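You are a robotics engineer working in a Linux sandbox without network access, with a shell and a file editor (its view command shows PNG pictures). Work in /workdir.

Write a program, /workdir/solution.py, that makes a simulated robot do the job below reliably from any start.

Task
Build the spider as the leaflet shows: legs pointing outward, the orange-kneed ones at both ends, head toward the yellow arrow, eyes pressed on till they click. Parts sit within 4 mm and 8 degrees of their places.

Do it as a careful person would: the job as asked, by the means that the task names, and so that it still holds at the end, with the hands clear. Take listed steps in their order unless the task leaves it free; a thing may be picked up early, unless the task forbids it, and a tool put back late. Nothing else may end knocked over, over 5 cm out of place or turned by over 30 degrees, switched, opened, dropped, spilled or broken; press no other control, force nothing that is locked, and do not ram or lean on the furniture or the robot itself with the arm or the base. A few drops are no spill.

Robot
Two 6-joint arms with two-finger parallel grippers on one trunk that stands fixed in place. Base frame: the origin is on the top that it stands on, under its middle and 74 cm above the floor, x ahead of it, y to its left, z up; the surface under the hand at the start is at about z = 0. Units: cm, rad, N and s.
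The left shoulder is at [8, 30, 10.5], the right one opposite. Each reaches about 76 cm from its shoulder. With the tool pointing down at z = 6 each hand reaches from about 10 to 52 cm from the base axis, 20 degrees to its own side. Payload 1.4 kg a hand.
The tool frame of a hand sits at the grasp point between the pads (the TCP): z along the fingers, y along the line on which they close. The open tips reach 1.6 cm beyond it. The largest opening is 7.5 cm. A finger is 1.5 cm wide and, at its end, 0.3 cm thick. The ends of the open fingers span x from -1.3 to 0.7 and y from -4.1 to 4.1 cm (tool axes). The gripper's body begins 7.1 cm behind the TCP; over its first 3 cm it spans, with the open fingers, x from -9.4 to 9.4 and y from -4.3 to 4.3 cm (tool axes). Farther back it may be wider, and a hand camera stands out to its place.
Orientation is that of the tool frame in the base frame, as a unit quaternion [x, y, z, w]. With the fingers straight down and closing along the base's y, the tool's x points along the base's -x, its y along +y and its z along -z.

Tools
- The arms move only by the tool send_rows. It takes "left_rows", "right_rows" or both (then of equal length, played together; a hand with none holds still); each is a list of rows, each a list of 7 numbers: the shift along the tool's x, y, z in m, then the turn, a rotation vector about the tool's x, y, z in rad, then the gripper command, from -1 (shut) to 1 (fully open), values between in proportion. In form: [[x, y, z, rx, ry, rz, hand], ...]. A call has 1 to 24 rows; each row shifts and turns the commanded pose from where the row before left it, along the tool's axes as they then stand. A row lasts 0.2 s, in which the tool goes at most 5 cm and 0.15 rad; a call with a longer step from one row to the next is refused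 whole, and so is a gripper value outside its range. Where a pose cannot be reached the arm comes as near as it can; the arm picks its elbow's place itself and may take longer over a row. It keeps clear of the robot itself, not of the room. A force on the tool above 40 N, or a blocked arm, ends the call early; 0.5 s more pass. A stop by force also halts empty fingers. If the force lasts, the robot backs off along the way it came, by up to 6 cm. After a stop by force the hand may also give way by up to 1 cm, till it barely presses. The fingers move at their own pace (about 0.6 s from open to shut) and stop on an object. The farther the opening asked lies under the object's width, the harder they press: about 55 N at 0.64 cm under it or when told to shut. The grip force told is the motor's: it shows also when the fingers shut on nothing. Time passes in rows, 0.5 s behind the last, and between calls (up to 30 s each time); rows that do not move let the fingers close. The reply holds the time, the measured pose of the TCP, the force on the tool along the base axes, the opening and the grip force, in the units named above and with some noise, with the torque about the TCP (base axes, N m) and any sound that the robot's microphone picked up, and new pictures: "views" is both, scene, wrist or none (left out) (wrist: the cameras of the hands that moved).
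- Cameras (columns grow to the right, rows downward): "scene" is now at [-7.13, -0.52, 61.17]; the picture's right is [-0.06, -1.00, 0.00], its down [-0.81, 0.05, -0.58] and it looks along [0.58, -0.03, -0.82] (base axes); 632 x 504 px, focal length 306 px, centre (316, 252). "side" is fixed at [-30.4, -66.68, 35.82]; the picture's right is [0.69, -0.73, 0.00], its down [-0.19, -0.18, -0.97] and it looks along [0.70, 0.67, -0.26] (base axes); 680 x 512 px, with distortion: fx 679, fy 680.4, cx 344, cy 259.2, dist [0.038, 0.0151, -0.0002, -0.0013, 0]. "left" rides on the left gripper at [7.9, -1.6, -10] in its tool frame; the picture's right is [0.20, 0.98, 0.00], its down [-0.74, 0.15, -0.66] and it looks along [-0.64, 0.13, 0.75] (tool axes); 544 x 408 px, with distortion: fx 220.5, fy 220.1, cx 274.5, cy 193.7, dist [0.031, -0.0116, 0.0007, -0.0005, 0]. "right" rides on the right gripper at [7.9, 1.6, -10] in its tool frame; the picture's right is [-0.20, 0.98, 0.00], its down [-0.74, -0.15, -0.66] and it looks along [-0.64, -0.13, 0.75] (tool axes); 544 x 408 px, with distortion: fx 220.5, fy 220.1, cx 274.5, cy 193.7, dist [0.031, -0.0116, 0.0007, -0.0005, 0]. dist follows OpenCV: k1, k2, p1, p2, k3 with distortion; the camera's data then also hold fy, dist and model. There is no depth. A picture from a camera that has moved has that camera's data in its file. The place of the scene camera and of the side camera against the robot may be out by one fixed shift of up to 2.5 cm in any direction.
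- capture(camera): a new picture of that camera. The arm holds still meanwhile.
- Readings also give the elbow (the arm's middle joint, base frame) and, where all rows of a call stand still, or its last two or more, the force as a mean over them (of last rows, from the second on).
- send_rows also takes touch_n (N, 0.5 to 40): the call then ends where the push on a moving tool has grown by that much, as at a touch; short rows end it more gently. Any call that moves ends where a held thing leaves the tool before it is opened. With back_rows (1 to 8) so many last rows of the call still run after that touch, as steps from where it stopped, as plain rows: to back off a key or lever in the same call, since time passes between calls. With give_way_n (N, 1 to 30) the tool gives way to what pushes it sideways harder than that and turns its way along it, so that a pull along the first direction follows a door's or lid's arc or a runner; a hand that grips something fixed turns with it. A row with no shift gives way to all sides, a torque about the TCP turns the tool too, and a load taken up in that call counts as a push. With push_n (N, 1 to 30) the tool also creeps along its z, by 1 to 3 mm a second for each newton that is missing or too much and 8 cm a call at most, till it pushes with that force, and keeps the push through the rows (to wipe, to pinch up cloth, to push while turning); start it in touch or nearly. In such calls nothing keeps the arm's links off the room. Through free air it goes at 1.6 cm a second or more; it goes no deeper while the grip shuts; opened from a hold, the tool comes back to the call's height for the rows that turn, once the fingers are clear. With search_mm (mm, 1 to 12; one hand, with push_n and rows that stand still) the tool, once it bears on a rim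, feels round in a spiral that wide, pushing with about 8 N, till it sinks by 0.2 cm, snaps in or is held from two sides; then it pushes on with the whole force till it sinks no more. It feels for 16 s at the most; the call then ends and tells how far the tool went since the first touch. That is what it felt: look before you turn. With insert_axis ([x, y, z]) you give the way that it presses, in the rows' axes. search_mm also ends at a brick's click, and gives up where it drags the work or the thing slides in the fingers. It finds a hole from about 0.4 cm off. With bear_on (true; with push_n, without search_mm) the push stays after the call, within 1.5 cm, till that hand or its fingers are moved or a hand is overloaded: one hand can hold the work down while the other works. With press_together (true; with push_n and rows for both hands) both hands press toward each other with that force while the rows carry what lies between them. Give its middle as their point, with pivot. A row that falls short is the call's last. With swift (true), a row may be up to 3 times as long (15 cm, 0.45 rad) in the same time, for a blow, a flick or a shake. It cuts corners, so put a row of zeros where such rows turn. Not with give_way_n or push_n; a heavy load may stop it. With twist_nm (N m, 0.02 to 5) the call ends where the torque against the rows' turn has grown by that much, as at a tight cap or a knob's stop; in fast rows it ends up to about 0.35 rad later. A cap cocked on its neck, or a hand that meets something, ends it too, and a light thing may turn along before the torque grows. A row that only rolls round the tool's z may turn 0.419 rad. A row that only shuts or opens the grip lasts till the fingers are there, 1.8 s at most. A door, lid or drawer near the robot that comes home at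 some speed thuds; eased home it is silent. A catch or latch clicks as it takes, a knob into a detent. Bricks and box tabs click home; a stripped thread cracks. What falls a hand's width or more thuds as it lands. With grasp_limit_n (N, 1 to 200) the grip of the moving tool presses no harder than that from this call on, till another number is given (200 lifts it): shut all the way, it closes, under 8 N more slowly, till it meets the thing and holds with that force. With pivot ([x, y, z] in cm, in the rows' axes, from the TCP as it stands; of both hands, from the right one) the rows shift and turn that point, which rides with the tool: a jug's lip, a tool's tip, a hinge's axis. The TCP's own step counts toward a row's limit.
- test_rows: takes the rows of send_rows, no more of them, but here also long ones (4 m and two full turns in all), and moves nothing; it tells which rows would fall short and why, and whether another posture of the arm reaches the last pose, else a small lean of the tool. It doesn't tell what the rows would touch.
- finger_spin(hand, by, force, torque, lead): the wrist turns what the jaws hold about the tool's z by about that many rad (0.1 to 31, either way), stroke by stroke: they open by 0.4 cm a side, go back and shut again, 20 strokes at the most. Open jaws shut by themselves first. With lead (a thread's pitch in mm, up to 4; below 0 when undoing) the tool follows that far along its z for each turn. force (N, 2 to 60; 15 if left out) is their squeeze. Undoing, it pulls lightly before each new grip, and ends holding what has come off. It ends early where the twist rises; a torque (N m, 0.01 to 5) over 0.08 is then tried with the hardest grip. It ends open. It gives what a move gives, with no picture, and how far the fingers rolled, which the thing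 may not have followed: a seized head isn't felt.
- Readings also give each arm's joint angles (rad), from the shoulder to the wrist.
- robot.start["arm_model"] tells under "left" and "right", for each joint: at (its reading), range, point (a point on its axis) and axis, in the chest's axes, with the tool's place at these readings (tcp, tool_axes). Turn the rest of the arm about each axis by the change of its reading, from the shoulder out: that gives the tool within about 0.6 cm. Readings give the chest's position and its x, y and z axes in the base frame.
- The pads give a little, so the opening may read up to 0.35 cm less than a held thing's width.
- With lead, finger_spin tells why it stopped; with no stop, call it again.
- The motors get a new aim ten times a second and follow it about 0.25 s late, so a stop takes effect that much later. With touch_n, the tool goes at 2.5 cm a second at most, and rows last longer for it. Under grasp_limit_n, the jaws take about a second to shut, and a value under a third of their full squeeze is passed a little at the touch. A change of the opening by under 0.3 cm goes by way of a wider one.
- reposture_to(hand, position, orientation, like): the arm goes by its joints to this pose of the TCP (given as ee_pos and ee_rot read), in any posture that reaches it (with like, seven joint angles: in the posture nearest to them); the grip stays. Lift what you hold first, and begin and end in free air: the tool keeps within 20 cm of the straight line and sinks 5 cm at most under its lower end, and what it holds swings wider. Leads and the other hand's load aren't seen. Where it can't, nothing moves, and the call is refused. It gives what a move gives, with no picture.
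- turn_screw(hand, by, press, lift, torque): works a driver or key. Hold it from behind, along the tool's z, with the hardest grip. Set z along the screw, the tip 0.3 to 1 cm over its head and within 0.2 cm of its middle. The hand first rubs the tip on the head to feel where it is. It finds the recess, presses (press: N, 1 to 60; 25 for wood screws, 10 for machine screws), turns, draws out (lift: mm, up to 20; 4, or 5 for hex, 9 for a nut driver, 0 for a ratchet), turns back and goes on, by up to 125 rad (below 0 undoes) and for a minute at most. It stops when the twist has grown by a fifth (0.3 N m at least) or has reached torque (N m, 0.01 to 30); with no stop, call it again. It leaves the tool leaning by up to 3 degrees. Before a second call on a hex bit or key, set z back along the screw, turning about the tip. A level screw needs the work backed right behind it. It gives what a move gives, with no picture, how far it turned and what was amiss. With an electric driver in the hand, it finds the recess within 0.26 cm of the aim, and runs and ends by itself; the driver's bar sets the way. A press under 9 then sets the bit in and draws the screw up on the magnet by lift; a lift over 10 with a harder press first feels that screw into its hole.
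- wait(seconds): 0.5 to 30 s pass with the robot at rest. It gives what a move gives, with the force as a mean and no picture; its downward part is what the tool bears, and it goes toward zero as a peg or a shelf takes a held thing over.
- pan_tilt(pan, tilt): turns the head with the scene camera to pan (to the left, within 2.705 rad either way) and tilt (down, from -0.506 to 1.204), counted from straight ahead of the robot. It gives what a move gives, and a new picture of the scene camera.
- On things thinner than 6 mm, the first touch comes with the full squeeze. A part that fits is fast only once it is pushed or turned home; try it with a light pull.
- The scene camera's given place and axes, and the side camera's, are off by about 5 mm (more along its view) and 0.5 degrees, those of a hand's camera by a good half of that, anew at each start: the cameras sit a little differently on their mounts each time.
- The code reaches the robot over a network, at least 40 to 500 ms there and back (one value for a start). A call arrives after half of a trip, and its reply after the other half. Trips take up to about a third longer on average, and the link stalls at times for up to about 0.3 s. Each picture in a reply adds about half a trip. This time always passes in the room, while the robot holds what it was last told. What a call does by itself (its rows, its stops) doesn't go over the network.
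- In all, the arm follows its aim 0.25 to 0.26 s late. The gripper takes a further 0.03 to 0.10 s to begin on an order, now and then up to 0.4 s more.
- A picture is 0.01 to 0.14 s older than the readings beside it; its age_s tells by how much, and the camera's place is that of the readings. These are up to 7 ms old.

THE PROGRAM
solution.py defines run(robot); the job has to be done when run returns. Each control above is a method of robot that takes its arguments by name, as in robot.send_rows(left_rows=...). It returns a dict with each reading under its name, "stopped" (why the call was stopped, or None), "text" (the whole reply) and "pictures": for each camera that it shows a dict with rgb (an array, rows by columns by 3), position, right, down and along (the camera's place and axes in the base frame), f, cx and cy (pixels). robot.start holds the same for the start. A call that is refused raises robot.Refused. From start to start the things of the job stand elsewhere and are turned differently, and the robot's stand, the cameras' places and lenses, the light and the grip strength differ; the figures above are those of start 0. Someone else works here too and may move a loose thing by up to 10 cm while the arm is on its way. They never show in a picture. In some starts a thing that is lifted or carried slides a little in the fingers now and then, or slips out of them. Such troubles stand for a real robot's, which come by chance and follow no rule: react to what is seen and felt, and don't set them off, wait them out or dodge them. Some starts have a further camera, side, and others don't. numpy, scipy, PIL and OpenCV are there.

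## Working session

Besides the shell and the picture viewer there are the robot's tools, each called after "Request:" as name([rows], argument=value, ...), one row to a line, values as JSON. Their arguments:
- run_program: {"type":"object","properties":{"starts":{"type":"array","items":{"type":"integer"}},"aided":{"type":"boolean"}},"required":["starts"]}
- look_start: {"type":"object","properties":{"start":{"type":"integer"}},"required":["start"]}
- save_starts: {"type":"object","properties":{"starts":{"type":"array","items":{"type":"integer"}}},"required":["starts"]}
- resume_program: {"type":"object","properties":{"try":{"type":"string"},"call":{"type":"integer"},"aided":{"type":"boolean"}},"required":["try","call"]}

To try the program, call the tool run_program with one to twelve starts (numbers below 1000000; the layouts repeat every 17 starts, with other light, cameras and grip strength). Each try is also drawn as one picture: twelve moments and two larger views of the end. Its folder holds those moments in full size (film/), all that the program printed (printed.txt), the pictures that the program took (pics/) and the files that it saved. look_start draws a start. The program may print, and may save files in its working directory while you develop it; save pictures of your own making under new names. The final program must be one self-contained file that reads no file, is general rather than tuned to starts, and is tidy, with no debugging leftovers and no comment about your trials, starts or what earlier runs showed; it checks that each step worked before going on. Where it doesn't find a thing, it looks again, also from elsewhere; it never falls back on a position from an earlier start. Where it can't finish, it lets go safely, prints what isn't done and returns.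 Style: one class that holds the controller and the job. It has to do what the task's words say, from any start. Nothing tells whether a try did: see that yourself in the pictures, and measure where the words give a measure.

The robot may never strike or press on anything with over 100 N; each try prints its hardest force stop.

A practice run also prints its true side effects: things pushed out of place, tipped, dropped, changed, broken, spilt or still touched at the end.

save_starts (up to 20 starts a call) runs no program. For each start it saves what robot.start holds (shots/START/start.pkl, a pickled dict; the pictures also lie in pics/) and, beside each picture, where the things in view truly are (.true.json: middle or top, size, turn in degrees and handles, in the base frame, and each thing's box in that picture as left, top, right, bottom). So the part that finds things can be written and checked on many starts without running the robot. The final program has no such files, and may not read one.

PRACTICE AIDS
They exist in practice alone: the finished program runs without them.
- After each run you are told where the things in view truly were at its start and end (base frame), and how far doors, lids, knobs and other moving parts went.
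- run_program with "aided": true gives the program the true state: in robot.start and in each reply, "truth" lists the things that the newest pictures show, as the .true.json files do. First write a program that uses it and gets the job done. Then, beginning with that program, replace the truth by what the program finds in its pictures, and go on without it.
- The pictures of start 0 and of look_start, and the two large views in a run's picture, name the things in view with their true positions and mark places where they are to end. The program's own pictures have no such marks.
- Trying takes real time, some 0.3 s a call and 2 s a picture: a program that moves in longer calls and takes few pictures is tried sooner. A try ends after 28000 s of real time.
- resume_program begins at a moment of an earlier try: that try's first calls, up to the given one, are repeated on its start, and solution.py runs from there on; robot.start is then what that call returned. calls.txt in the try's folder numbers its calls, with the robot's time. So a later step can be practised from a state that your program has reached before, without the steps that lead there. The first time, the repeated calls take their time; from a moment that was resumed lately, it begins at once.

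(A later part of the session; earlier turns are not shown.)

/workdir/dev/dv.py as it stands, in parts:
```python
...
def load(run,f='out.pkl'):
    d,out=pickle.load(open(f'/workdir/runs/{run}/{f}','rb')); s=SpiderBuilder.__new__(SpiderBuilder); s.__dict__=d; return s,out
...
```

```bash
cd /workdir/src; cat e_motion.py
```

```text
    # -------------------------------------------------------------------------- kinematics

    def make_arm(self, name):
        """An arm's measures. Its joints are counted as yaw, shoulder, elbow, wrist pitch, wrist yaw and roll."""
        start, used = self.robot.start, [0, 1, 3, 4, 5, 6]
        model, chest = start["arm_model"][name], np.array(start["chest position"])
        point, axis = np.array(model["point"])[used] + chest, np.array(model["axis"])[used]
        tool = frame(Rotation.from_matrix(np.array(model["tool_axes"]).T).as_matrix(), model["tcp"] + chest)
        wrist = point[4] + axis[4] * ((point[5] - point[4]) @ axis[4])
        arm = Record(name=name, side=np.sign(point[0, 1]), base=np.r_[point[0, :2], point[1, 2]],
                     crank=norm(point[1, :2] - point[0, :2]), lengths=norm(np.diff([*point[1:4], wrist], axis=0), axis=1),
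                     overhang=(tool[:3, 3] - wrist) @ tool[:3, :3], bias=np.zeros(6), slack=np.zeros(6),
                     seat=np.eye(4), sightings=[], part=None, grip=None, width=WIDE, synced=False)
        level = unit(np.cross([0, 0, 1], point[1] - point[0]))
        senses = [[0, 0, 1], level, level, level, np.cross(level, wrist - point[3]), tool[:3, 2]]
        travel = np.array(model["range"])[used] - np.array(model["at"])[used, None]
        limits = self.joints(arm, tool)[:, None] + np.sign((axis * senses).sum(1))[:, None] * travel
        arm.low, arm.high = limits.min(1) + 0.14, limits.max(1) - 0.14
        arm.low[2] = max(arm.low[2], 0.3)
        arm.aim = self.read_joints(arm)
        arm.mount = arm.given_mount = inverse(self.forward(arm, arm.aim)) @ self.camera_pose(start["pictures"][name])
        lens = arm.mount[:3, 3] + (1, 0, -1)
        arm.spheres = np.r_[HAND_SPHERES, beads((0, 0, -12), lens, 1.6, 1.6, 5)[:-1], [[*lens, 2.4]]]
        return arm

    @staticmethod
    def spine(arm, q):
        """The arm's foot, shoulder, elbow and two wrist joints."""
        slopes, zero = np.cumsum(q[..., 1:4], -1), np.zeros(q.shape[:-1] + (1,))
        out = np.cumsum(np.concatenate([zero, zero + arm.crank, arm.lengths * np.sin(slopes)], -1), -1)
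        up = np.cumsum(np.concatenate([zero - 8, zero + 8, arm.lengths * np.cos(slopes)], -1), -1)
        points = arm.base + np.stack([out * np.cos(q[..., :1]), out * np.sin(q[..., :1]), up], -1)
        return points @ arm.seat[:3, :3].T + arm.seat[:3, 3]

    def forward(self, arm, q):
        angles = np.degrees(q)
        pose = (arm.seat @ turn("z", angles[..., 0]) @ turn("y", angles[..., 1:4].sum(-1))
                @ turn("x", angles[..., 4]) @ turn("z", angles[..., 5]))
        pose[..., :3, 3] = self.spine(arm, q)[..., -1, :] + pose[..., :3, :3] @ arm.overhang
        return pose

    @staticmethod
    def joints(arm, pose):
        """The joint angles for poses of the tool; NaN where they are too far away."""
        pose = inverse(arm.seat) @ pose
        wrist = pose[..., :3, 3] - pose[..., :3, :3] @ arm.overhang - arm.base
        yaw = np.arctan2(wrist[..., 1], wrist[..., 0])
        hand = turn("z", -np.degrees(yaw)) @ pose
        pitch = (np.arctan2(hand[..., 0, 2], hand[..., 2, 2]) + 0.5) % (2 * np.pi) - 0.5
        upper, fore, last = arm.lengths
        out = norm(wrist[..., :2], axis=-1) - arm.crank - last * np.sin(pitch)
        up = wrist[..., 2] - last * np.cos(pitch)
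        bend = (out ** 2 + up ** 2 - upper ** 2 - fore ** 2) / (2 * upper * fore)
        elbow = np.arccos(np.where(np.abs(bend) <= 1, bend, np.nan))
        shoulder = np.arctan2(out, up) - np.arctan2(fore * np.sin(elbow), upper + fore * bend)
        return np.stack([yaw, shoulder, elbow, pitch - shoulder - elbow, -np.arcsin(np.clip(hand[..., 1, 2], -1, 1)),
                         np.arctan2(hand[..., 1, 0], hand[..., 1, 1])], -1)

    @staticmethod
    def leeway(arm, q):
        """How far the joints are from their limits; below zero where a posture can't be taken."""
        return np.nan_to_num(np.minimum(q - arm.low, arm.high - q).min(-1), nan=-1)

    def read_joints(self, arm):
        rot = Rotation.from_quat(self.readings[arm.name + "_ee_rot"]).as_matrix()
        return self.joints(arm, arm.seat @ frame(rot, self.readings[arm.name + "_ee_pos"]))

    def posture(self, arm):
        return self.read_joints(arm) + arm.bias + arm.slack

    def tool(self, arm):
        return self.forward(arm, self.posture(arm))

    def opening(self, arm):
        return self.readings[arm.name + "_opening"]

    def other(self, arm):
        return self.arms[arm is self.arms[0]]

    # --------------------------------------------------------------------------- free room

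    @staticmethod
    def hand_spheres(arm, width):
        finger = FINGER_SPHERES + (0, width / 2, 0, 0)
        return np.r_[finger, finger * (1, -1, 1, 1), arm.spheres]

    def link_spheres(self, arm, q):
        """Spheres round the links, from the foot to the wrist."""
        places = np.array([0, 0.5, 1, 1.2, 1.4, 1.6, 1.8, 2, 2.2, 2.4, 2.6, 2.8, 3, 3.5, 4])
        radii = np.array([4.6, 4.6, 5, 4, 4, 4, 4.5, 6.5, 6, 5, 4.5, 4.5, 4.8, 5, 4.8])
        centres = np.maximum(1 - np.abs(places[:, None] - np.arange(5)), 0) @ self.spine(arm, q)
        return np.concatenate([centres, np.broadcast_to(radii[:, None], centres.shape[:-1] + (1,))], -1)

    @staticmethod
    def load_spheres(arm):
        return moved(arm.grip, arm.part.shape.spheres) if arm.part else np.zeros((0, 4))

    def arm_spheres(self, arm, q):
        hand = np.r_[self.hand_spheres(arm, self.opening(arm)), self.load_spheres(arm)]
        return np.r_[self.link_spheres(arm, q), moved(self.forward(arm, q), hand)]

    def part_spheres(self, without=None):
        lying = [moved(part.pose, part.shape.spheres) for part in self.parts
                 if part is not without and all(arm.part is not part for arm in self.arms)]
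        return np.vstack(lying + [np.zeros((0, 4))])

    def robot_boxes(self, plate=2.1):
        """The camera's mast and the arms' foot plates, as poses and half sizes."""
        return [(shift(x=-3), (6.5, 3.5, 80)), (np.eye(4), (5, 5, 2))] + [
            (arm.seat @ shift(*arm.base[:2]), (3.8, 10.3, plate)) for arm in self.arms]

    def boxes(self):
        """All that stands fixed, as poses and half sizes."""
        board = [(15, 11.5, BOARD_TOP), (10.5, 16, BOARD_TOP), (13.2, 14.2, BOARD_TOP), (3.1, 2.8, 5.2), (2.3, 4.3, 5.2)]
        return ([(self.board, half) for half in board] + self.robot_boxes()
                + [(self.board @ socket @ shift(z=-1.1), (1.1, 1.1, 1.1)) for socket in (ABDOMEN_SOCKET, HEAD_SOCKET)]
                + [(stand @ pose, half) for side, stand in self.stands.items() for pose, half in STAND_BOXES[side]])

    @staticmethod
    def gap(spheres, others):
        """For each set of spheres, the least gap to some other spheres, up to FAR."""
        flat = spheres.reshape(-1, 4)
        gaps = np.full(len(flat), FAR)
        for start in range(0, len(others), 32):
            group = others[start:start + 32]
            low, high = (group[:, :3] - group[:, 3:]).min(0), (group[:, :3] + group[:, 3:]).max(0)
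            near = np.maximum(low - flat[:, :3], flat[:, :3] - high).max(1) - flat[:, 3] < FAR
            apart = (cdist(flat[near, :3], group[:, :3]) - group[:, 3]).min(1) - flat[near, 3]
            gaps[near] = np.minimum(gaps[near], apart)
        return gaps.reshape(spheres.shape[:-1]).min(-1, initial=FAR)

    def fixed_gap(self, spheres):
        """For each set of spheres, the least gap to the table and to all that stands on it but the parts."""
        flat = spheres.reshape(-1, 4)
        x, y, z, radius = flat.T
        aside = np.abs(y - self.board[1, 3])
        leaflet = max(self.board[0, 3] + 16.5, 52) + 0.25 * np.minimum(z, 30) + np.clip(aside - 28, 0, 3) - x
        gaps = np.minimum(z, leaflet)
        gaps = np.minimum(gaps, np.max([62 - aside, z - 35, 44 - x], axis=0))
        cells = np.clip(np.rint(flat[:, :3] - MAP_CORNER).astype(int), 0, MAP_SIZE - 1)
        gaps = np.minimum(gaps, np.hypot(np.maximum(self.clutter[tuple(cells.T)], 0), np.maximum(z - MAP_SIZE[2], 0)))
        low = np.flatnonzero((z - radius < 5.2 + FAR) | (x - radius < 4 + FAR))
        for pose, half in self.boxes():
            beyond = np.abs((flat[low, :3] - pose[:3, 3]) @ pose[:3, :3]) - half
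            gaps[low] = np.minimum(gaps[low], norm(np.maximum(beyond, 0), axis=1) + np.minimum(beyond.max(1), 0))
        return (gaps - radius).reshape(spheres.shape[:-1]).min(-1, initial=FAR)

    def room(self, arm, q, obstacles, width=None):
        """For each posture, the least gap round the arm, its hand and (unless a width is given) its load."""
        hand = (self.hand_spheres(arm, width) if width is not None
                else np.r_[self.hand_spheres(arm, self.opening(arm)), self.load_spheres(arm)])
        hand, links = moved(self.forward(arm, q), hand), self.link_spheres(arm, q)
        own = norm(hand[:, :, None, :3] - links[:, None, :6, :3], axis=-1) - hand[:, :, 3:] - links[:, None, :6, 3]
        moving = np.concatenate([hand, links[:, 4:]], 1)
        off_axis = (links[:, -1, :2] - arm.base[:2])[:, None] @ np.stack([np.cos(q[:, :1]), np.sin(q[:, :1])], 1) - 7
        return np.min([own.min((1, 2)), off_axis.ravel(), self.fixed_gap(moving), self.gap(moving, obstacles)], axis=0)

    def obstacles(self, arm, without=None):
        other = self.other(arm)
        return np.r_[self.part_spheres(without), self.arm_spheres(other, self.posture(other)) + (0, 0, 0, 3)]

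    def sweep(self, arm, a, b):
        """Roughly how far the hand's outermost points go between two postures."""
        return norm((b - a) * (40, 40, 35, 25, 20, 15), axis=-1)

    def find_path(self, arm, goal):
        """Postures that lead clear of everything to a goal: two random trees, grown till they meet."""
        start, obstacles = self.posture(arm), self.obstacles(arm)
        ends = np.array([start, goal])
        end_room = self.room(arm, ends, obstacles)

        def advance(a, b):
            steps = np.linspace(a, b, int(self.sweep(arm, a, b) / 1.5) + 2)
            away = self.sweep(arm, steps[:, None], ends)
            needed = np.minimum((end_room - 0.15 + 0.08 * away).min(1), 1.5)
            for first in range(0, len(steps), 16):
                blocked = self.room(arm, steps[first:first + 16], obstacles) < needed[first:first + 16]
                if blocked.any():
                    return steps[max(first + blocked.argmax() - 2, 0)], False
            return b, True

        if advance(start, goal)[1]:
            return [goal]
        trees = [[[start]], [[goal]]]
        for attempt in range(300):
            around = (self.rest(arm), ends[attempt % 2], ends.mean(0))[attempt // 2 % 3]
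            target = np.clip(around + self.random.normal(size=6) * self.random.uniform(0.1, 0.7), arm.low, arm.high)
            for tree in (trees[attempt % 2], trees[1 - attempt % 2]):
                branch = min(tree, key=lambda way: self.sweep(arm, way[-1], target))
                target, arrived = advance(branch[-1], target)
                tree.append(branch + [target])
            if arrived:
                ahead, path = trees[0][-1][1:] + trees[1][-1][-2::-1], [start]
                while ahead:
                    skip = next((k for k in range(len(ahead) - 1, 0, -1) if advance(path[-1], ahead[k])[1]), 0)
                    path.append(ahead[skip])
                    ahead = ahead[skip + 1:]
                return path[1:]
        raise RuntimeError(f"no free way for the {arm.name} arm")

    # ------------------------------------------------------------------------------ moving

    def send(self, arm, aims, **options):
        """Plays one row for each posture that the motors are to aim at. Raises where the robot stops short."""
        for first in range(0, len(aims), 24):
            chunk = np.array([arm.aim, *aims[first:first + 24]])
            poses = self.forward(arm, chunk)
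            steps = untwist(inverse(poses[:-1]) @ poses[1:]) * np.repeat([0.01, 1], 3)
            rows = np.c_[steps, np.full(len(steps), 2 * arm.width / WIDE - 1)].tolist()
            self.readings = self.robot.send_rows(**{arm.name + "_rows": rows}, **options)
            arm.aim = chunk[-1]
            text = self.readings["text"]
            self.clicks += "click" in text
            if self.readings["stopped"] or "out of reach" in text or "would meet" in text:
                arm.aim, arm.synced = self.read_joints(arm), False
                raise RuntimeError(f"the {arm.name} arm stopped: {self.readings['stopped'] or 'out of reach'}")

    def follow(self, arm, path, pace=3.5, rest=1):
        """Goes through postures at so many cm a row, starting and ending softly."""
        corners = np.array([arm.aim, *(np.array(path) - arm.bias - arm.slack)])
        fine = np.vstack([np.linspace(a, b, 30, endpoint=False) for a, b in zip(corners, corners[1:])] + [corners[-1]])
        poses = self.forward(arm, fine)
        steps = untwist(inverse(poses[:-1]) @ poses[1:])
        cost = np.max([norm(steps[:, :3], axis=1) / pace, norm(steps[:, 3:], axis=1) / min(0.135, pace / 12),
                       np.abs(np.diff(fine, axis=0)).max(1) / 0.2], axis=0)
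        clock = np.r_[0, np.cumsum(cost + 1e-9)]
        speeds = np.r_[0.4, np.ones(int(clock[-1])), 0.55, 0.2]
        ticks = np.r_[np.cumsum(speeds) / speeds.sum(), np.ones(rest)] * clock[-1]
        self.send(arm, np.stack([np.interp(ticks, clock, joint) for joint in fine.T], -1))

    def travel(self, arm, goal):
        self.follow(arm, self.find_path(arm, goal), pace=3 if arm.part else 4)
        if not arm.synced and self.room(arm, goal[None], self.obstacles(arm))[0] > 1:
            self.sync(arm)

    def sync(self, arm):
        """Sets the motors' aim outright, since rows only ever shift it."""
        pose = inverse(arm.seat) @ self.forward(arm, arm.aim)
        self.readings = self.robot.reposture_to(
            hand=arm.name, position=pose[:3, 3].tolist(), like=list(self.readings[arm.name + "_joint angles"]),
            orientation=Rotation.from_matrix(pose[:3, :3]).as_quat().tolist())
        arm.synced = True

    def slide(self, arm, pose, pace=1.0, rest=1):
        """Takes the tool to a pose along a straight line."""
        start = self.forward(arm, arm.aim + arm.bias + arm.slack)
        path = self.joints(arm, start @ twist(np.linspace(0, 1, 7)[1:, None] * untwist(inverse(start) @ pose)))
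        if self.leeway(arm, path).min() < -0.1:
            raise RuntimeError(f"the {arm.name} arm can't go straight there")
        self.follow(arm, path, pace, rest)

    def settle(self, arm, size=0.8):
        """Rocks the joints ever less, by some degrees at first, so that friction leaves them at their aim."""
        swings = np.radians(size) * np.linspace(1, 0, 10) * np.tile([1, -1], 5)
        self.send(arm, arm.aim + np.outer(swings, [1, 1, -1, 1, 1, 1]))

    def set_fingers(self, arm, width, **options):
        arm.width = float(np.clip(width, 0, WIDE))
        self.send(arm, [arm.aim] * 2, **options)

    @staticmethod
    def rest(arm):
        """A folded posture with the hand high above the table."""
        return np.radians([0, -25, 88, 80, 0, 0])

    def park(self, arm):
        if self.sweep(arm, self.posture(arm), self.rest(arm)) > 4:
            self.travel(arm, self.rest(arm))

    def raise_arms(self):
        """Takes both hands straight up from where they start, then folds the arms."""
        for arm in self.arms:
            self.slide(arm, shift(z=3) @ self.tool(arm) @ turn("y", -8), pace=2, rest=0)
            self.slide(arm, shift(x=-3, z=9) @ self.tool(arm) @ turn("y", -25), pace=3, rest=0)
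            arm.width = AJAR
            self.follow(arm, [self.rest(arm)])
            self.sync(arm)

    def look_at(self, arm, target, distance, earlier=(), steep=(30, 70), part=None, merit=lambda q: 0):
        """A picture of a point from about that far and that steeply, past all that is in the way, and from
        another side than some earlier ones."""
        toward = unit(self.random.normal(size=(12000, 3)) + (0, 0, -0.9))
        stretch, spin, down, aside = self.random.uniform((0, 0, 15, -30), (1, 360, 27, 30), (len(toward), 4)).T
        lenses = target - distance * (0.9 + 1.3 * stretch[:, None] ** 2) * toward
        cameras = frame(pointing(toward), lenses) @ turn("z", spin) @ turn("x", -down) @ turn("y", aside)
        q = self.joints(arm, cameras @ inverse(arm.mount))
        usable = self.leeway(arm, q) > 0.05
        q, lenses, toward, stretch = q[usable], lenses[usable], toward[usable], stretch[usable]
        slope = np.degrees(np.arcsin(-toward[:, 2]))
        cost = self.sweep(arm, q, self.posture(arm)) / 100 + 3 * stretch ** 2 + np.abs(slope - np.clip(slope, *steep)) / 5
        for view in earlier:
            cost += 3 * np.exp(-(angle(toward, target - view.pose[:3, 3]) / 45) ** 2)
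        links = self.link_spheres(arm, q)[:, :8]
        along = np.clip(((target - links[..., :3]) * toward[:, None]).sum(-1), 0, distance)[..., None]
        cost += 5 * (norm(target - along * toward[:, None] - links[..., :3], axis=-1) < links[..., 3] + 1).any(1)
        if part:
            things = self.surroundings(part) + self.arm_things(self.other(arm), arm.name)
            for point in moved(part.pose, part.shape.spheres[:10, :3]):
                cost += 8 * (trace(point, unit(lenses - point), things)[0] >= 0) / len(part.shape.spheres[:10])
        return self.look_from(arm, q[np.argsort(cost - merit(q))])

    def look_over(self, arm, cells, earlier):
        """The picture that adds most to what some earlier ones show of some points above the table."""
        q = self.random.uniform(arm.low + 0.05, arm.high - 0.05, (20000, 6))
        cameras = self.forward(arm, q) @ arm.mount
        upper_half = (cameras @ turn("x", 22))[:, 2, 2]
        usable = (upper_half < -0.72) & (cameras[:, 2, 3] > 22) & (np.abs(q[:, 0]) < 1.5) & (q[:, 1:4].sum(1) > 1.5)
        q, cameras = q[usable], cameras[usable]
        sights = cells - cameras[:, None, :3, 3]
        x, y, z = np.moveaxis(sights @ cameras[:, :3, :3], -1, 0)
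        gain = ((np.abs(x) < 1.1 * z) & (-0.8 * z < y) & (y < -0.15 * z)) / (1 + (norm(sights, axis=-1) / 38) ** 4)
        gain *= np.clip(-unit(sights)[..., 2] - 0.35, 0, 0.4)
        for view in earlier:
            shown = self.at(view.clear, self.project(view, cells)) != UNSEEN
            sharp = shown / (1 + (norm(cells - view.pose[:3, 3], axis=1) / 42) ** 4)
            gain *= 1 - sharp * (0.45 + 0.5 * np.exp(-(angle(sights, cells - view.pose[:3, 3]) / 30) ** 2))
        return self.look_from(arm, q[np.argsort(-gain.sum(1) / (200 + self.sweep(arm, q, self.posture(arm))))])

    def look_from(self, arm, postures):
        """A picture from the first of some postures that has room."""
        obstacles = self.obstacles(arm)
        for batch in np.array_split(postures, len(postures) // 40 + 1):
            free = batch[self.room(arm, batch, obstacles) > 1.8]
            if len(free):
                self.travel(arm, free[0])
                return self.look(arm)
        raise RuntimeError(f"the {arm.name} hand finds no place to look from")
```

```bash
cd /workdir/src; cat f_parts.py; cat x_survey.py; cat build.sh; cat ../dev/dv.py ../dev/ed.py ../dev/fake.py ../dev/s2.py
```

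```text
    # ------------------------------------------------------------------------ seeing parts

    def surroundings(self, part):
        things = [(other.pose, other.shape.solids) for other in self.parts if other is not part]
        things += [(stand, STAND_SOLIDS[side]) for side, stand in self.stands.items()]
        return things + [(self.board, BOARD_SOLIDS), (np.eye(4), self.fixtures)]

    def outline(self, view, shape, pose):
        """Points on the outline of each solid of a shape, their outward normals in the picture and their solids."""
        points, normals, owners = [], [], []
        for number, piece in enumerate(shape.solids):
            pixels = self.project(view, moved(pose, piece.corners))
            ring = cv2.convexHull(pixels.astype(np.float32), returnPoints=False)[:, 0]
            ring = np.r_[ring, ring[0]]
            sides = np.diff(pixels[ring], axis=0)
            length = np.r_[0, np.cumsum(norm(sides, axis=1) + 1e-6)]
            count = int(np.clip(length[-1] / 3, 6, 70))
            places = (np.arange(count) + 0.5) * length[-1] / count
            points.append(np.stack([np.interp(places, length, column) for column in piece.corners[ring].T], -1))
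            normals.append(unit(sides[np.searchsorted(length, places) - 1])[:, ::-1] * (1, -1))
            owners.append(np.full(count, number))
        return np.vstack(points), np.vstack(normals), np.concatenate(owners)

    def showing_edges(self, view, part, pose):
        """The points of the outline where an edge must show, the colour on one side and the normal away from it."""
        points, normals, owners = self.outline(view, part.shape, pose)
        pixels = self.project(view, moved(pose, points))
        probes = np.r_[pixels - normals, pixels + 1.2 * normals, pixels + 3.5 * normals]
        things = [(pose, part.shape.solids)] + self.surroundings(part) + view.robot
        thing, piece, (inner, outer, farther) = trace(view.pose[:3, 3], self.rays(view, probes), things).reshape(3, 3, -1)
        usable = (thing[0] == 0) & (piece[0] == owners) & (self.at(view.labels, probes).reshape(3, -1) != UNSEEN).all(0)
        usable &= (outer != inner) & (farther != inner) & (outer != UNSEEN) & (farther != UNSEEN)
        usable &= (inner != PALE) | (outer == farther)
        normals[inner == PALE] *= -1
        return points[usable], normals[usable], np.where(inner == PALE, outer, inner)[usable]

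    def match_edges(self, view, pixels, normals, colours, reach):
        """How far along its normal each point is from the edge of its colour, and whether there is such an edge."""
        offsets = np.arange(-reach - 3, reach + 3.1, 0.5)
        across = pixels[:, None] + offsets[:, None] * normals[:, None]
        labels, wanted = self.at(view.labels, across), colours[:, None]
        same = 1.0 * ((labels == wanted) | (labels == ORANGE) & (wanted == RED))
        ends = ndimage.correlate1d(same, np.r_[np.ones(4), np.zeros(3), -np.ones(4)] / 4, mode="nearest")
        profile = np.stack([self.between(view.rgb[..., k], across) for k in range(3)], -1)
        profile = np.concatenate([profile, 1.5 * np.diff(profile)], -1)
        steepness = norm(ndimage.gaussian_filter1d(profile, 1.4, axis=1, order=1), axis=-1)
        ends[colours == WOOD] = (steepness[colours == WOOD] > view.grain) & (np.abs(offsets) < 3)
        gaps, value = self.peak(steepness, np.maximum(ends - 0.3, 0) * np.sqrt(steepness), offsets)
        return gaps, value > 0.5

    def fit(self, part, pose, views, doubt=(2, 2, 2, 0.4, 0.4, 0.4), reaches=(7, 4, 2)):
        """Lays a part's outline on the edges in some pictures. Gives the pose and, for each picture, the
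        numbers of the outline's points that met their edge and of those that should have."""
        expected, slides = pose, np.zeros((len(views), 2))
        for reach in reaches:
            edges = [(view, *self.showing_edges(view, part, pose)) for view in views]
            for _ in range(2):
                matches, tally = [], []
                for (view, points, normals, colours), slide in zip(edges, slides):
                    pixels = self.project(view, moved(pose, points)) + slide
                    gaps, found = self.match_edges(view, pixels, normals, colours, reach)
                    scale = view.focal[0] / norm(view.pose[:3, 3] - pose[:3, 3])
                    matches.append((view, points[found], normals[found], (gaps + normals @ slide)[found], view.play * scale))
                    tally.append(((found & (np.abs(gaps) < 0.7 + 0.04 * scale)).sum(), len(found)))
                pose, slides = self.adjust(pose, matches, expected, doubt, 0.5 + reach / 5, part.shape.centre)
        return pose, np.array(tally)

    @staticmethod
    def agreement(tally):
        return tally[:, 0].sum() / (tally[:, 1].sum() + 12)

    def telling(self, views, part):
        """The pictures that show a part, the best first."""
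        points = moved(part.pose, part.shape.spheres[:, :3])
        worth = [np.mean(self.at(view.clear, self.project(view, points)) != UNSEEN) / norm(view.pose[:3, 3] - points[0])
                 for view in views]
        return [views[i] for i in np.argsort(worth)[::-1] if worth[i] > 0][:6]

    def identify(self, part, views):
        """Finds out how a part lies whose middle is roughly known. Tells how well that agrees with the pictures."""
        shape = part.shape
        poses = [part.pose]
        if shape in LEGS:
            knee = frame(pos=shape.solids[2].centre) @ turn("y", -8)
            poses.append(part.pose @ knee @ turn("z", 180) @ inverse(knee))
        else:
            rots = (turn("z", np.arange(0, 360, 36))[:, None] @ shape.lies).reshape(-1, 4, 4)[:, :3, :3]
            poses += list(frame(rots, moved(part.pose, shape.centre)) @ frame(pos=-shape.centre))
        for used, reaches, keep in ((3, (7,), 20), (6, (5, 3), 4), (6, (3, 2), 1)):
            fits = sorted((self.fit(part, pose, views[:used], reaches=reaches) for pose in poses),
                          key=lambda fit: -self.agreement(fit[1]))
            poses = [pose for pose, _ in fits[:keep]]
        pose, tally = fits[0]
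        if np.radians(angle(pose[:3, 2], UP)) * shape.radius < 0.33:
            pose = frame(pointing(UP, pose[:3, 1]), moved(pose, shape.centre)[0]) @ frame(pos=-shape.centre)
        elif shape is EYE:
            pose = frame(pointing(pose[:3, 2], UP), pose[:3, 3])
        part.pose = pose
        return self.agreement(tally) * ((tally[:, 0] > 6).sum() > 1)

    def colour_fields(self, views, low, high):
        """For black, red and bare ground: a grid of half centimetres with the share of the pictures that
        show this colour there, where no known thing accounts for it."""
        xs, ys, zs = (np.arange(a, b, 0.5) for a, b in zip(low, high))
        counts = np.zeros((4, len(xs), len(ys), len(zs)), np.uint8)
        things = [(part.pose, part.shape.solids) for part in self.parts]
        for view in views:
            known = self.covered(view, things + [(self.board, BOARD_SOLIDS[1:]), (np.eye(4), self.fixtures)], step=2)
            eyes = self.covered(view, [thing for thing in things if thing[1] is EYE.solids])
            labels = np.where(np.where(view.clear == RED, eyes, known), np.uint8(UNSEEN), view.clear)
            for k in np.flatnonzero(zs > 0):
                seen = self.at(labels, self.project(view, lattice(xs, ys, zs[k]))).reshape(len(xs), -1)
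                counts[..., k] += np.array([(seen == DARK) | (seen == ORANGE), seen == RED,
                                            (seen == WOOD) | (seen == PURPLE), seen != UNSEEN])
        counts[:, [0, -1]] = counts[:, :, [0, -1]] = 0
        return dict(zip((DARK, RED, WOOD), counts[:3] / (counts[3] + np.float32(0.8))))

    def guesses(self, shape, fields, low, lying):
        """Yields parts where their shape best fills the fields of colour, as they lie by themselves or anyhow."""
        field = fields[shape.colour].copy()

        def cells(poses, points):
            index = np.rint(2 * (moved(poses, points) - low)).astype(int)
            return tuple(np.moveaxis(np.clip(index, 0, np.array(field.shape) - 1), -1, 0))

        def score(poses, count=None):
            return (field[cells(poses, shape.core[:count])].mean(1)
                    + 0.6 * fields[WOOD][cells(poses, shape.halo[:count])].mean(1))

        seeds = low + 0.5 * np.argwhere((field > 0.55) & (ndimage.uniform_filter(fields[WOOD], 13) > 0.15))
        stock = []
        for _ in range(12 if len(seeds) else 0):
            poses = turn("z", self.random.uniform(0, 360, 10000)) @ self.random.choice(shape.lies, 10000)
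            if not lying:
                poses = twist(self.random.normal(size=(10000, 6)) * (0, 0, 4, 0.7, 0.7, 0)) @ poses
            anchors = (poses @ frame(pos=self.random.choice(shape.core, 10000)))[:, :3, 3]
            steps = self.random.choice(seeds, 10000) - anchors
            poses = (frame(pos=steps) @ poses)[np.abs(steps[:, 2] - 0.8) < (1.2 if lying else 9)]
            stock.append(poses[np.argsort(-score(poses, 16))[:200]])
        while stock:
            best = np.concatenate([poses[np.argsort(-score(poses))[:6]] for poses in stock])
            poses, values = self.climb(score, best, np.repeat([0.6, 1.2 / shape.radius], 3), shape.centre, 20)
            if values[0] < 0.65:
                return
            part = Record(shape=shape, pose=poses[0], studied=False)
            yield part
            field[cells(poses[0], shape.bulk)] = 0
            if self.parts and self.parts[-1] is part:
                field[cells(part.pose, shape.bulk)] = fields[shape.colour][cells(part.pose, shape.bulk)] = 0

    def discover(self, views, low, high, lying, closely):
        """Looks in some pictures for the missing parts between two corners, and closely at doubtful ones if asked."""
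        for shape in filter(self.missing, (EYE, ABDOMEN, LONG_LEG, SHORT_LEG, HEAD)):
            guesses = self.guesses(shape, self.colour_fields(views, low, high), low, lying)
            for part in islice(guesses, self.missing(shape) + (6 if shape in LEGS and not closely else 2)):
                telling = self.telling(views, part)
                agreement = self.identify(part, telling) if telling else 0
                if self.gap(moved(part.pose, shape.spheres), self.part_spheres()) > -0.7 and (
                        agreement > 0.62 or closely and agreement > 0.2 and self.study(part)):
                    self.parts.append(part)
                if not self.missing(shape):
                    break

    def study(self, part):
        """Looks closely at a part from several sides. Tells whether it is there."""
        pose, middle = part.pose, moved(part.pose, part.shape.centre)[0]
        arm = min(self.arms, key=lambda arm: norm(arm.base - middle))
        self.park(self.other(arm))
        views = []
        for count, enough in ((3, 0.72), (5, 0.5)):
            while len(views) < count:
                views.append(self.look_at(arm, middle, 10.5 + 1.3 * part.shape.radius, views, (35, 55), part))
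            self.dump("study", views, part)  #DEV
            part.studied = self.identify(part, views) > enough
            if part.studied:
                break
            part.pose = pose
        return part.studied

    def missing(self, shape):
        return sum(step.shape is shape for step in self.steps) - sum(part.shape is shape for part in self.parts)

    def find_stands(self):
        """A stand is wherever legs stand in a row beside the board."""
        for side in (1, -1):
            legs = np.array([part.pose for part in self.parts if part.shape in LEGS and part.pose[2, 2] > 0.95
                             and side * (part.pose[1, 3] - self.board[1, 3]) > 15])
            if len(legs) > 3 or len(legs) and side not in self.stands:
                ends = legs[np.argsort(legs[:, 1, 3])[[0, -1]], :2, 3]
                across = np.r_[ends[1] - ends[0], 0] + legs[:, :3, 1].mean(0)
                self.stands[side] = frame(pointing(UP, across), [*ends.mean(0), 0])

    def map_clutter(self, views):
        """Marks as free the room through which the bare table was seen, and that round the things of the job."""
        points = lattice(*map(np.arange, MAP_SIZE)) + MAP_CORNER
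        bare, seen = np.zeros((2, len(points)))
        for view in views:
            pixels = self.project(view, points)
            shown = self.at(view.clear, pixels) != UNSEEN
            bare += shown & (self.at(cv2.blur((view.clear == WOOD).astype(np.float32), (5, 5)), pixels) > 0.6)
            seen += shown
        free = (bare > np.minimum(0.4 * seen, 1)) | (beyond_board(moved(inverse(self.board), points)) < 3)
        for stand in self.stands.values():
            free |= (np.abs(moved(inverse(stand), points)[:, :2]) < (19, 11.5)).all(1)
        for pose, half in self.robot_boxes():
            free |= (np.abs(points - pose[:3, 3]) < np.add(half, (5, 5, 20))).all(1)
        self.free |= free.reshape(MAP_SIZE)
        for *centre, radius in self.part_spheres():
            low, high = (np.maximum(np.rint(centre - MAP_CORNER + reach), 0).astype(int) for reach in (-radius - 2, radius + 3))
            self.free[tuple(map(slice, low, high))] = True
        self.clutter = ndimage.distance_transform_edt(self.free | (ndimage.uniform_filter(1.0 * self.free, 3) > 0.87)) - 0.5

    def survey(self, near=None):
        """Looks over the work area, or round a point, for missing parts and for things that are in the way."""
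        middle, half = ((29, self.board[1, 3]), (27, 50)) if near is None else (near[:2], (13, 13))
        low, high = np.r_[np.subtract(middle, half), -0.25], np.r_[np.add(middle, half), 14]
        cells = lattice(*(np.arange(a + 3, b, 5) for a, b in zip(low[:2], high)), [3])
        views = []
        for arm in self.arms:
            for _ in range(round((15 if near is None else 6) * np.clip(0.5 + cells[:, 1] * arm.side / 40, 0, 1).mean())):
                self.park(self.other(arm))
                views.append(self.look_over(arm, cells, views))
        self.dump("survey", views, low, high)  #DEV
        for lying, closely in ((True, False), (False, False), (True, True), (False, True)):
            self.discover(views, low, high, lying, closely)
            self.find_stands()
            self.map_clutter(views)
            if len(self.parts) == len(self.steps):
                return

import pickle,time
def run(robot):
    np.set_printoptions(precision=2,suppress=True)
    s=SpiderBuilder(robot); out={}
    try:
        s.raise_arms(); s.get_bearings(); print([len(a.sightings) for a in s.arms],round(time.process_time()),s.readings['time'])
        V=out['survey']=[]
        cells=lattice(np.arange(6,53,5),s.board[1,3]+np.arange(-45,46,5),[3]); cells=cells[beyond_board(moved(inverse(s.board),cells))>-3]
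        for arm in s.arms:
            for k in range(max(3,round(14*np.mean(cells[:,1]*arm.side>0)))): V.append(s.look_over(arm,cells,V))
            s.park(arm)
        print(round(time.process_time()),s.readings['time'])
    finally:
        s.robot=None; pickle.dump((s.__dict__,out),open('out.pkl','wb'))
#!/bin/bash
# build.sh tail.py : dev build; build.sh : final build
cd /workdir/src
if [ -n "$1" ]; then cat a_head.py b_shapes.py b2_models.py [c-h]_*.py $1 > ../solution.py
else cat a_head.py b_shapes.py b2_models.py [c-h]_*.py z_run.py | grep -v '#DEV' > ../solution.py; fi
python -m py_compile ../solution.py
import sys,pickle,time; sys.path.insert(0,'/workdir')
from solution import *
import solution
np.set_printoptions(precision=2,suppress=True,linewidth=170)
def load(run,f='out.pkl'):
    d,out=pickle.load(open(f'/workdir/runs/{run}/{f}','rb')); s=SpiderBuilder.__new__(SpiderBuilder); s.__dict__=d; return s,out
def save(f,im): cv2.imwrite('/workdir/tmp/'+f,np.ascontiguousarray(im[...,::-1]) if im.ndim==3 else im)
def grid(ims,c):
    ims=list(ims)
    while len(ims)%c: ims.append(ims[0]*0)
    return np.vstack([np.hstack(ims[i:i+c]) for i in range(0,len(ims),c)])
def dots(im,uv,c=(0,255,0),r=1):
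    for p in uv.reshape(-1,2): cv2.circle(im,tuple(int(a) for a in np.rint(p*8)),int(r*8),c,-1,cv2.LINE_AA,3)
    return im
PAL=np.array([[230,230,230],[0,0,0],[255,0,0],[255,140,0],[255,255,0],[130,60,220],[150,170,110],[0,160,200]],'u1')
def crop(s,v,c,r,n=240,img=None):
    z=np.array(c)-v.pose[:3,3]; d=norm(z); z/=d; a=unit(np.cross(z,[0,0,1.])); b=np.cross(z,a)
    g=np.linspace(-r,r,n); X=np.array(c)+g[None,:,None]*a+g[:,None,None]*b
    uv=s.project(v,X).astype('f4'); im=cv2.remap(v.rgb if img is None else img,uv[...,0],uv[...,1],cv2.INTER_CUBIC)
    im=(255*(im/255.)**.7).astype('u1')
    cv2.putText(im,'d%.0f az%.0f el%.0f'%(d,np.degrees(np.arctan2(-z[1],-z[0])),np.degrees(np.arcsin(-z[2]))),(3,12),0,.4,(255,0,0),1); return im
def sub(f,*pairs):
    f='/workdir/src/'+f; t=open(f).read()
    for a,b in zip(pairs[::2],pairs[1::2]):
        assert t.count(a)==1,(t.count(a),a)
        t=t.replace(a,b)
    open(f,'w').write(t)
def method(f,name,new):
    import re
    f='/workdir/src/'+f; t=open(f).read()
    m=re.search(r'(    @staticmethod\n)?    def '+name+r'\(.*?\n\n(?=    [@d#]|\n|\Z)',t,re.S); assert m,name
    open(f,'w').write(t[:m.start()]+(new.strip('\n')+'\n\n' if new.strip() else '')+t[m.end():])
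# kinematic stand-in for the robot: no physics, pictures are the start's own
from dv import *
class Fake:
    class Refused(Exception): pass
    def __init__(f,n):
        f.start=pickle.load(open(f'/workdir/shots/{n}/start.pkl','rb')); f.r=dict(f.start,stopped=None,text='',time=0); f.calls=0
        f.T={h:frame(Rotation.from_quat(f.r[h+'_ee_rot']).as_matrix(),f.r[h+'_ee_pos']) for h in('left','right')}
        f.M={h:inverse(f.T[h])@SpiderBuilder.camera_pose(f.start['pictures'][h]) for h in f.T}
    def read(f):
        f.calls+=1
        for h,T in f.T.items(): f.r[h+'_ee_pos']=T[:3,3]; f.r[h+'_ee_rot']=Rotation.from_matrix(T[:3,:3]).as_quat()
        return dict(f.r)
    def send_rows(f,**k):
        for h in f.T:
            for row in k.get(h+'_rows',[]):
                assert norm(row[:3])<.05 and norm(row[3:6])<.15,row
                f.T[h]=f.T[h]@twist(np.array(row[:6])*np.repeat([100,1],3)); f.r[h+'_opening']=(row[6]+1)*3.75; f.r['time']+=.2
        return f.read()
    def reposture_to(f,hand,position,orientation,like): f.T[hand]=frame(Rotation.from_quat(orientation).as_matrix(),position); return f.read()
    def pan_tilt(f,**k): return f.read()
    def wait(f,**k): return f.read()
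    def test_rows(f,**k): return dict(text='every row is in reach')
    def capture(f,camera):
        p=dict(f.start['pictures'][camera])
        if camera in f.T: C=f.T[camera]@f.M[camera]; p.update(right=C[:3,0],down=C[:3,1],along=C[:3,2],position=C[:3,3])
        return dict(pictures={camera:p})
if __name__=='__main__':
    import os; os.chdir('/tmp')
    SpiderBuilder.sight_web=lambda s,v,rough:(s.board,200)
    run(Fake(0))
from dv import *
ims=[]
for run in sys.argv[1:]:
    s,o=load(run); V=o['survey']; n=SpiderBuilder(Record(start=pickle.load(open('/workdir/shots/0/start.pkl','rb'))))
    for k in('stands','free','clutter','steps'): setattr(s,k,getattr(n,k))
    s.fixtures=[block(UNSEEN,*b) for b in s.robot_boxes(.4)]
    for view in V:
        view.labels=s.colours(view); view.clear=np.where(view.clear==UNSEEN,view.clear,view.labels); view.play=.1; grey = cv2.GaussianBlur(view.rgb[..., 1].astype(np.float32), (0, 0), 0.7); view.grain = 0.8 + 3 * np.median(np.abs(np.diff(grey))[view.labels[:, 1:] != DARK])
    f=s.identify
    def idf(p,v): t=time.time(); a=f(p,v); print('  ',p.shape.name,len(v),round(a,2),moved(p.pose,(p.shape.corners.min(0)+p.shape.corners.max(0))/2)[0].round(1),'tilt',round(angle(p.pose[:3,2],UP)),'yaw',round(np.degrees(np.arctan2(p.pose[1,0],p.pose[0,0]))),'%.1fs'%(time.time()-t)); return a
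    s.identify=idf; t=time.time()
    [s.discover(V,np.array([2,s.board[1,3]-50,-.25]),np.array([56,s.board[1,3]+50,14]),L,False) for L in(1,0)]; s.find_stands(); print(run,len(s.parts),time.time()-t,V[0].grain); s.map_clutter(V)
    H=((s.clutter<0)*np.arange(1,12)).max(2)[::-1,::-1]; ims.append(cv2.resize((H*23).astype('u1'),None,fx=4,fy=4,interpolation=0))
save('a.png',np.vstack(ims))
```

View /workdir/start0/pics/000_scene.png

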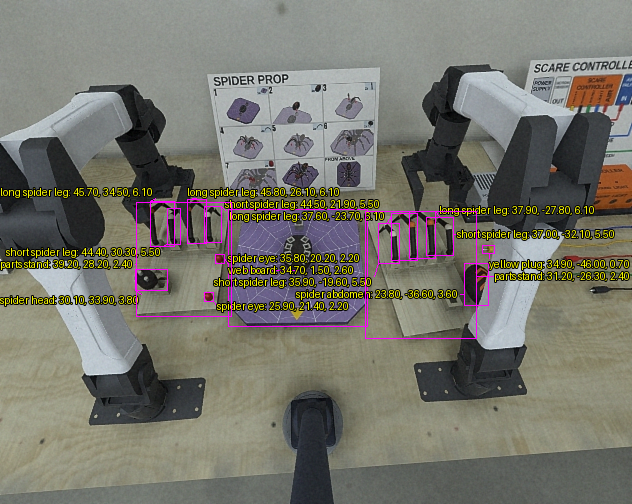

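```bash
cd /workdir; ls runs; cat runs/006_start0/printed.txt | head -60; python -c "
import json;d=json.load(open('shots/0/pics/000_scene.true.json'));print(json.dumps(d)[:2500])" ; ls shots/0 shots/0/pics
```

```text
002_start0
003_start0
004_start0
004_start16
005_start0
005_start12
005_start16
005_start7
006_start0
006_start12
006_start16
006_start7
007_start1
007_start2
007_start3
007_start4
007_start5
007_start6
008_start12
008_start3
008_start7
009_start12
009_start3
009_start7
010_start12
010_start3
010_start7
011_start12
011_start3
011_start7
012_start0
013_start20
013_start26
013_start29
014_start20
014_start26
t4.2 left cmd [33. 30. 24.] err [ 0.19 -0.02  0.13] [ 0.02 -0.29 -0.11] F [4.4, 0.7, 4.6] op 7.51 dq [-0.05  0.24 -0.45 -0.09  0.    0.07]
t5.2 right cmd [ 33. -30.  24.] err [ 0.09 -0.09  0.  ] [ 0.11 -0.07  0.02] F [3.6, -0.3, 4.5] op 7.51 dq [-0.3   0.12 -0.08 -0.11 -0.24 -0.24]
t7.5 left cmd [34.  8. 17.] err [0.01 0.28 0.27] [-0.25 -0.23  0.38] F [4.2, -3.3, 4.4] op 7.51 dq [ 0.39 -0.58  0.08  0.17  0.06 -0.01]
t10.1 right cmd [ 29.77 -11.93  32.09] err [ 0.11 -0.29 -0.27] [-0.24  0.43 -0.39] F [0.6, -0.6, -1.7] op 7.51 dq [-0.69 -0.01  0.4   0.16 -0.22 -0.21]
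t75.4 right cmd [ 33. -30.  24.] err [0.18 0.1  0.16] [ 0.29 -0.65  0.3 ] F [0.4, 1.0, 0.4] op 7.51 dq [-0.   -0.09 -0.14 -0.42 -0.39 -0.15]
t79.6 left cmd [26.  8. 15.] err [ 0.01 -0.04  0.01] [-0.22  0.08  0.38] F [0.8, -1.1, 0.3] op 0.0 dq [ 0.11 -0.02 -0.01 -0.07  0.2  -0.26]
grip 0.0 40.3
grip 1.3 0.0
grip 2.59 0.1
grip 4.89 0.0
grip 7.51 0.0
t91.1 left cmd [33. 30. 24.] err [ 0.19 -0.24  0.11] [ 0.16  0.29 -0.2 ] F [1.5, 0.4, 0.5] op 7.51 dq [-0.66  0.78 -1.01  0.52 -0.34 -0.35]
grip 1.57 54.5
eye_shown 1 1
t137.7 left cmd [26.23 21.09  3.24] err [ 0.03 -0.02  0.15] [-0.15 -0.22  0.12] F [0.3, 0.2, 0.9] op 1.57 q [0.34 0.01 0.   2.18 0.93 1.55 0.33]
grip 3.97 0.0
grip 5.62 54.6
abdomen_shown 6 6
t218.8 right cmd [ 23.41 -36.13   4.97] err [-0.05  0.04  0.14] [0.07 0.04 0.15] F [-0.1, 0.1, -0.2] op 5.62 q [-0.33 -0.12  0.    2.23  1.03  1.53 -0.17]
grip 7.51 0.0
grip 1.16 55.1
longleg_shown none
t263.7 right cmd [ 33.   -23.93   8.35] err [-0.19  0.01  0.05] [-0.04  0.02  0.13] F [0.8, -0.9, 0.3] op 1.16 q [ 0.2  -0.04  0.    2.02  0.92  1.57  0.16]
grip 3.24 0.0
grip 1.16 55.4
shortleg_shown none
t309.2 right cmd [ 32.01 -19.82   7.55] err [-0.18 -0.09  0.17] [-0.32 -0.02 -0.03] F [1.4, 2.1, -0.7] op 1.16 q [ 0.35 -0.03  0.    2.03  0.9   1.61  0.31]
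grip 3.24 0.2
{"time_s": 0.0, "things": [{"name": "web board", "centre": [34.7, 1.5, 2.6], "size": [30.0, 32.0, 5.2], "yaw": -93.0, "tilt": 0, "foot_top_z": [0.0, 5.2], "box": [228, 209, 367, 326]}, {"name": "long spider leg", "centre": [37.9, -27.8, 6.1], "size": [14.5, 1.3, 9.8], "yaw": 5.0, "tilt": 0, "foot_top_z": [1.2, 11.0], "box": [409, 211, 435, 258]}, {"name": "long spider leg", "centre": [37.6, -23.7, 6.1], "size": [14.5, 1.3, 9.8], "yaw": 5.0, "tilt": 0, "foot_top_z": [1.2, 11.0], "box": [391, 213, 417, 260]}, {"name": "short spider leg", "centre": [37.0, -32.1, 5.5], "size": [11.8, 1.3, 8.6], "yaw": 5.0, "tilt": 0, "foot_top_z": [1.2, 9.8], "box": [426, 217, 453, 255]}, {"name": "short spider leg", "centre": [35.9, -19.6, 5.5], "size": [11.8, 1.3, 8.6], "yaw": 5.0, "tilt": 0, "foot_top_z": [1.2, 9.8], "box": [378, 223, 399, 263]}, {"name": "short spider leg", "centre": [44.5, 21.9, 5.5], "size": [11.8, 1.3, 8.6], "yaw": 0.0, "tilt": 0, "foot_top_z": [1.2, 9.8], "box": [204, 206, 221, 242]}, {"name": "short spider leg", "centre": [44.4, 30.3, 5.5], "size": [11.8, 1.3, 8.6], "yaw": 0.0, "tilt": 0, "foot_top_z": [1.2, 9.8], "box": [167, 208, 180, 244]}, {"name": "long spider leg", "centre": [45.8, 26.1, 6.1], "size": [14.5, 1.3, 9.8], "yaw": 0.0, "tilt": 0, "foot_top_z": [1.2, 11.0], "box": [187, 199, 206, 243]}, {"name": "long spider leg", "centre": [45.7, 34.5, 6.1], "size": [14.5, 1.3, 9.8], "yaw": 0.0, "tilt": 0, "foot_top_z": [1.2, 11.0], "box": [150, 201, 174, 246]}, {"name": "spider abdomen", "centre": [23.8, -36.6, 3.6], "size": [5.8, 10.4, 7.3], "yaw": -96.0, "tilt": 0, "foot_top_z": [0.0, 7.3], "box": [464, 263, 488, 305]}, {"name": "spider head", "centre": [30.1, 33.9, 3.8], "size": [4.8, 5.3, 5.2], "yaw": 47.0, "tilt": 0, "foot_top_z": [1.2, 6.4], "box":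 [135, 269, 167, 290]}, {"name": "spider eye", "centre": [25.9, 21.4, 2.2], "size": [1.7, 1.7, 1.9], "yaw": -53.0, "tilt": 0, "foot_top_z": [1.2, 3.1], "box": [204, 292, 213, 301]}, {"name": "spider eye", "centre": [35.8, 20.2, 2.2], "size": [1.7, 1.7, 1.9], "yaw": 4.0, "tilt": 0, "foot_top_z": [1.2, 3.1], "box": [215, 254, 224, 263]}, {"name": "parts stand", "centre": [39.2, 28.2, 2.4], "size": [17.0, 32.0, 4.8], "yaw": -90.0, "tilt": 0, "foot_top_z": [0.0, 4.8], "box": [136, 202, 231, 316]}, {"name": "parts stand", "centre": [31.2, -26.3, 2.4], "size": [17.0, 32.0, 4.8], "yaw": -85.0, "tilt": 0, "foot_top_z": [0.0, 4.8], "box": [365, 211, 476, 338]}, {"name": "yellow plug", "centre": [34.9, -46.0, 
shots/0:
pics
start.pkl

shots/0/pics:
000_left.json
000_left.png
000_left.true.json
000_right.json
000_right.png
000_right.true.json
000_scene.json
000_scene.png
000_scene.true.json
000_side.json
000_side.png
000_side.true.json
```

```bash
cd /workdir; df -h . | tail -1; du -sh runs; ls runs/014_start20/pics | head -8; ls runs/014_start20/pics | wc -l; head -12 runs/014_start20/calls.txt | cut -c1-200; cat dev/m1.py | head -40; grep -n "stop\|slip" runs/006*/printed.txt | head
```

```text
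/dev/vda        252G  2.5G   79G   4% /
1.1G	runs
000_left.json
000_left.png
000_right.json
000_right.png
000_scene.json
000_scene.png
000_side.json
000_side.png
94
1 1.5 s send_rows
2 3.7 s send_rows
3 5.6 s send_rows
4 6.7 s reposture_to
5 8.4 s send_rows
6 10.6 s send_rows
7 12.5 s send_rows
8 13.6 s reposture_to
9 15.1 s pan_tilt
10 16.9 s send_rows
11 18.8 s send_rows
12 19.2 s capture
from dv import *
def peg(h,L): return solid(PALE,square(h,0),square(h,-L+.15),square(h-.1,-L))
def head(p):
    S=[solid(DARK,*[oval(p['a%d'%i],p['b%d'%i],p['z%d'%i],p['y'],p['pw']) for i in range(5)]),peg(p['ph'],1.6)]
    for sx in(1,-1):
        m=np.array([sx,1,1])
        S+=[solid(PALE,np.r_[oval(p['sr'],p['sr'],2.4,count=16),oval(p['sr'],p['sr'],p['st']-.12,count=16),oval(p['sr']-.1,p['sr']-.1,p['st'],count=16)]+m*(p['sx'],p['sy'],0))]
        k=m*(p['kx'],p['ky'],p['kz'])
        S+=[solid(PALE,rod(m*(p['fx'],-1.4,p['fz']),k,p['r0'],p['r1'])),solid(PALE,rod(k,m*(p['tx'],p['ty'],p['tz']),p['r1'],.06))]
    return S
HEAD=dict(a0=1.3,b0=1.,z0=0,a1=2.05,b1=1.6,z1=.5,a2=2.3,b2=1.85,z2=1.2,a3=2.4,b3=1.9,z3=2.1,a4=2.2,b4=1.7,z4=2.6,y=0,pw=2.7,ph=.5,sr=.42,st=3.6,sx=1.25,sy=.2,fx=.95,fz=1.,kx=1.05,ky=-2.8,kz=.6,tx=.9,ty=-3.3,tz=-1.4,r0=.55,r1=.45)
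def abdomen(p):
    c=np.array([0,p['y'],p['z']]); R=np.array([p['a'],p['b'],p['c']])
    S=[solid(DARK,ball(c,R,300)),solid(DARK,oval(p['cr'],p['cr'],p['cz']),oval(p['cr'],p['cr'],1.2)),peg(p['ph'],1.6)]
    for sx in(1,-1):
        m=np.array([sx,1,1]); S+=[solid(PALE,rod(m*(p['s0x'],p['y']+4.2,p['s0z']),m*(p['s1x'],p['s1y'],p['s1z']),.42,.17))]
        for k in range(3):
            x,w=lattice(np.linspace(0,p['w%d'%k],5),[0,p['t']]).T; y=p['c%d'%k]-w-x*p['sl%d'%k]
            P=np.c_[x,y,R[2]*np.sqrt(np.maximum(1-(x/R[0])**2-(y/R[1])**2,0))+.03]; S+=[solid(ORANGE,c+P*m,c+P*m*.97)]
    return S
ABD=dict(y=0,z=3.1,a=2.9,b=4.8,c=2.6,cr=1.2,cz=0,ph=.62,s0x=.45,s0z=2.8,s1x=.6,s1y=5.6,s1z=2.6,t=.65,w0=1.7,w1=1.8,w2=1.4,c0=-.7,c1=1.1,c2=2.9,sl0=.75,sl1=.7,sl2=.85)
def eye(p):
    t=np.radians([0,20,40,60,78]); return [solid(RED,oval(p['r'],p['r'],0),oval(p['r'],p['r'],p['h']),*[oval(p['r2']*np.cos(a),p['r2']*np.cos(a),p['h']+p['d']*np.sin(a)) for a in t[1:]])]
EYE=dict(r=.82,h=1.1,d=.8,r2=.82)
def leg(p,col):
    hip=np.array([p['hx'],0,.6]);k=np.array([p['kx'],0,p['kz']]);a=np.array([p['ax'],0,p['az']]);f=np.array([p['fx'],0,p['fz']])
    return [solid(DARK,rod((0,0,0),(0,0,p['hz']),p['hr'],p['hr'])),solid(DARK,rod(hip,k,p['t0'],p['t1'])),solid(col,ball(k,p['kr'])),solid(DARK,rod(k,a,p['s0'],p['s1'])),solid(col,ball(a,p['ar'])),solid(DARK,rod(a,f,p['f0'],p['f1']),ball(f,p['f1'],20))]
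LONG=dict(hx=0,hz=.9,hr=.56,kx=5.0,kz=5.55,ax=10.8,az=2.6,fx=13.7,fz=-3.4,t0=.58,t1=.55,kr=.67,s0=.55,s1=.4,ar=.48,f0=.38,f1=.18)
SHORT=dict(LONG,kx=3.95,kz=4.35,ax=8.4,az=1.9,fx=11.)
def mk(S): return Record(shape=Record(solids=S,centre=np.mean([x.centre for x in S],0)))
def draw(s,v,part,pose,r,n=300):
    P,N,C=s.showing_edges(v,part,pose); c=moved(pose,part.shape.centre)[0]; im=crop(s,v,c,r,n)
    z=c-v.pose[:3,3]; d=norm(z); z/=d; a=unit(np.cross(z,[0,0,1.])); b=np.cross(z,a)
    f=lambda X:((X@np.c_[a,b])/(X@z)[:,None]*d/r+1)/2*(n-1)
    dots(im,f(moved(pose,s.outline(v,part.shape,pose)[0])-v.pose[:3,3]),(0,120,255),.5)
    if len(P):
        g,ok=s.match_edges(v,s.project(v,moved(pose,P)),N,C,2); ok&=abs(g)<1.5; uv=f(moved(pose,P)-v.pose[:3,3]); dots(im,uv[ok],r=.8); dots(im,uv[~ok],(255,0,255),.8)
    return im
def tune(build,p,items,fixed=(),iters=8):
    """items: list of [s,views,pose]"""
```

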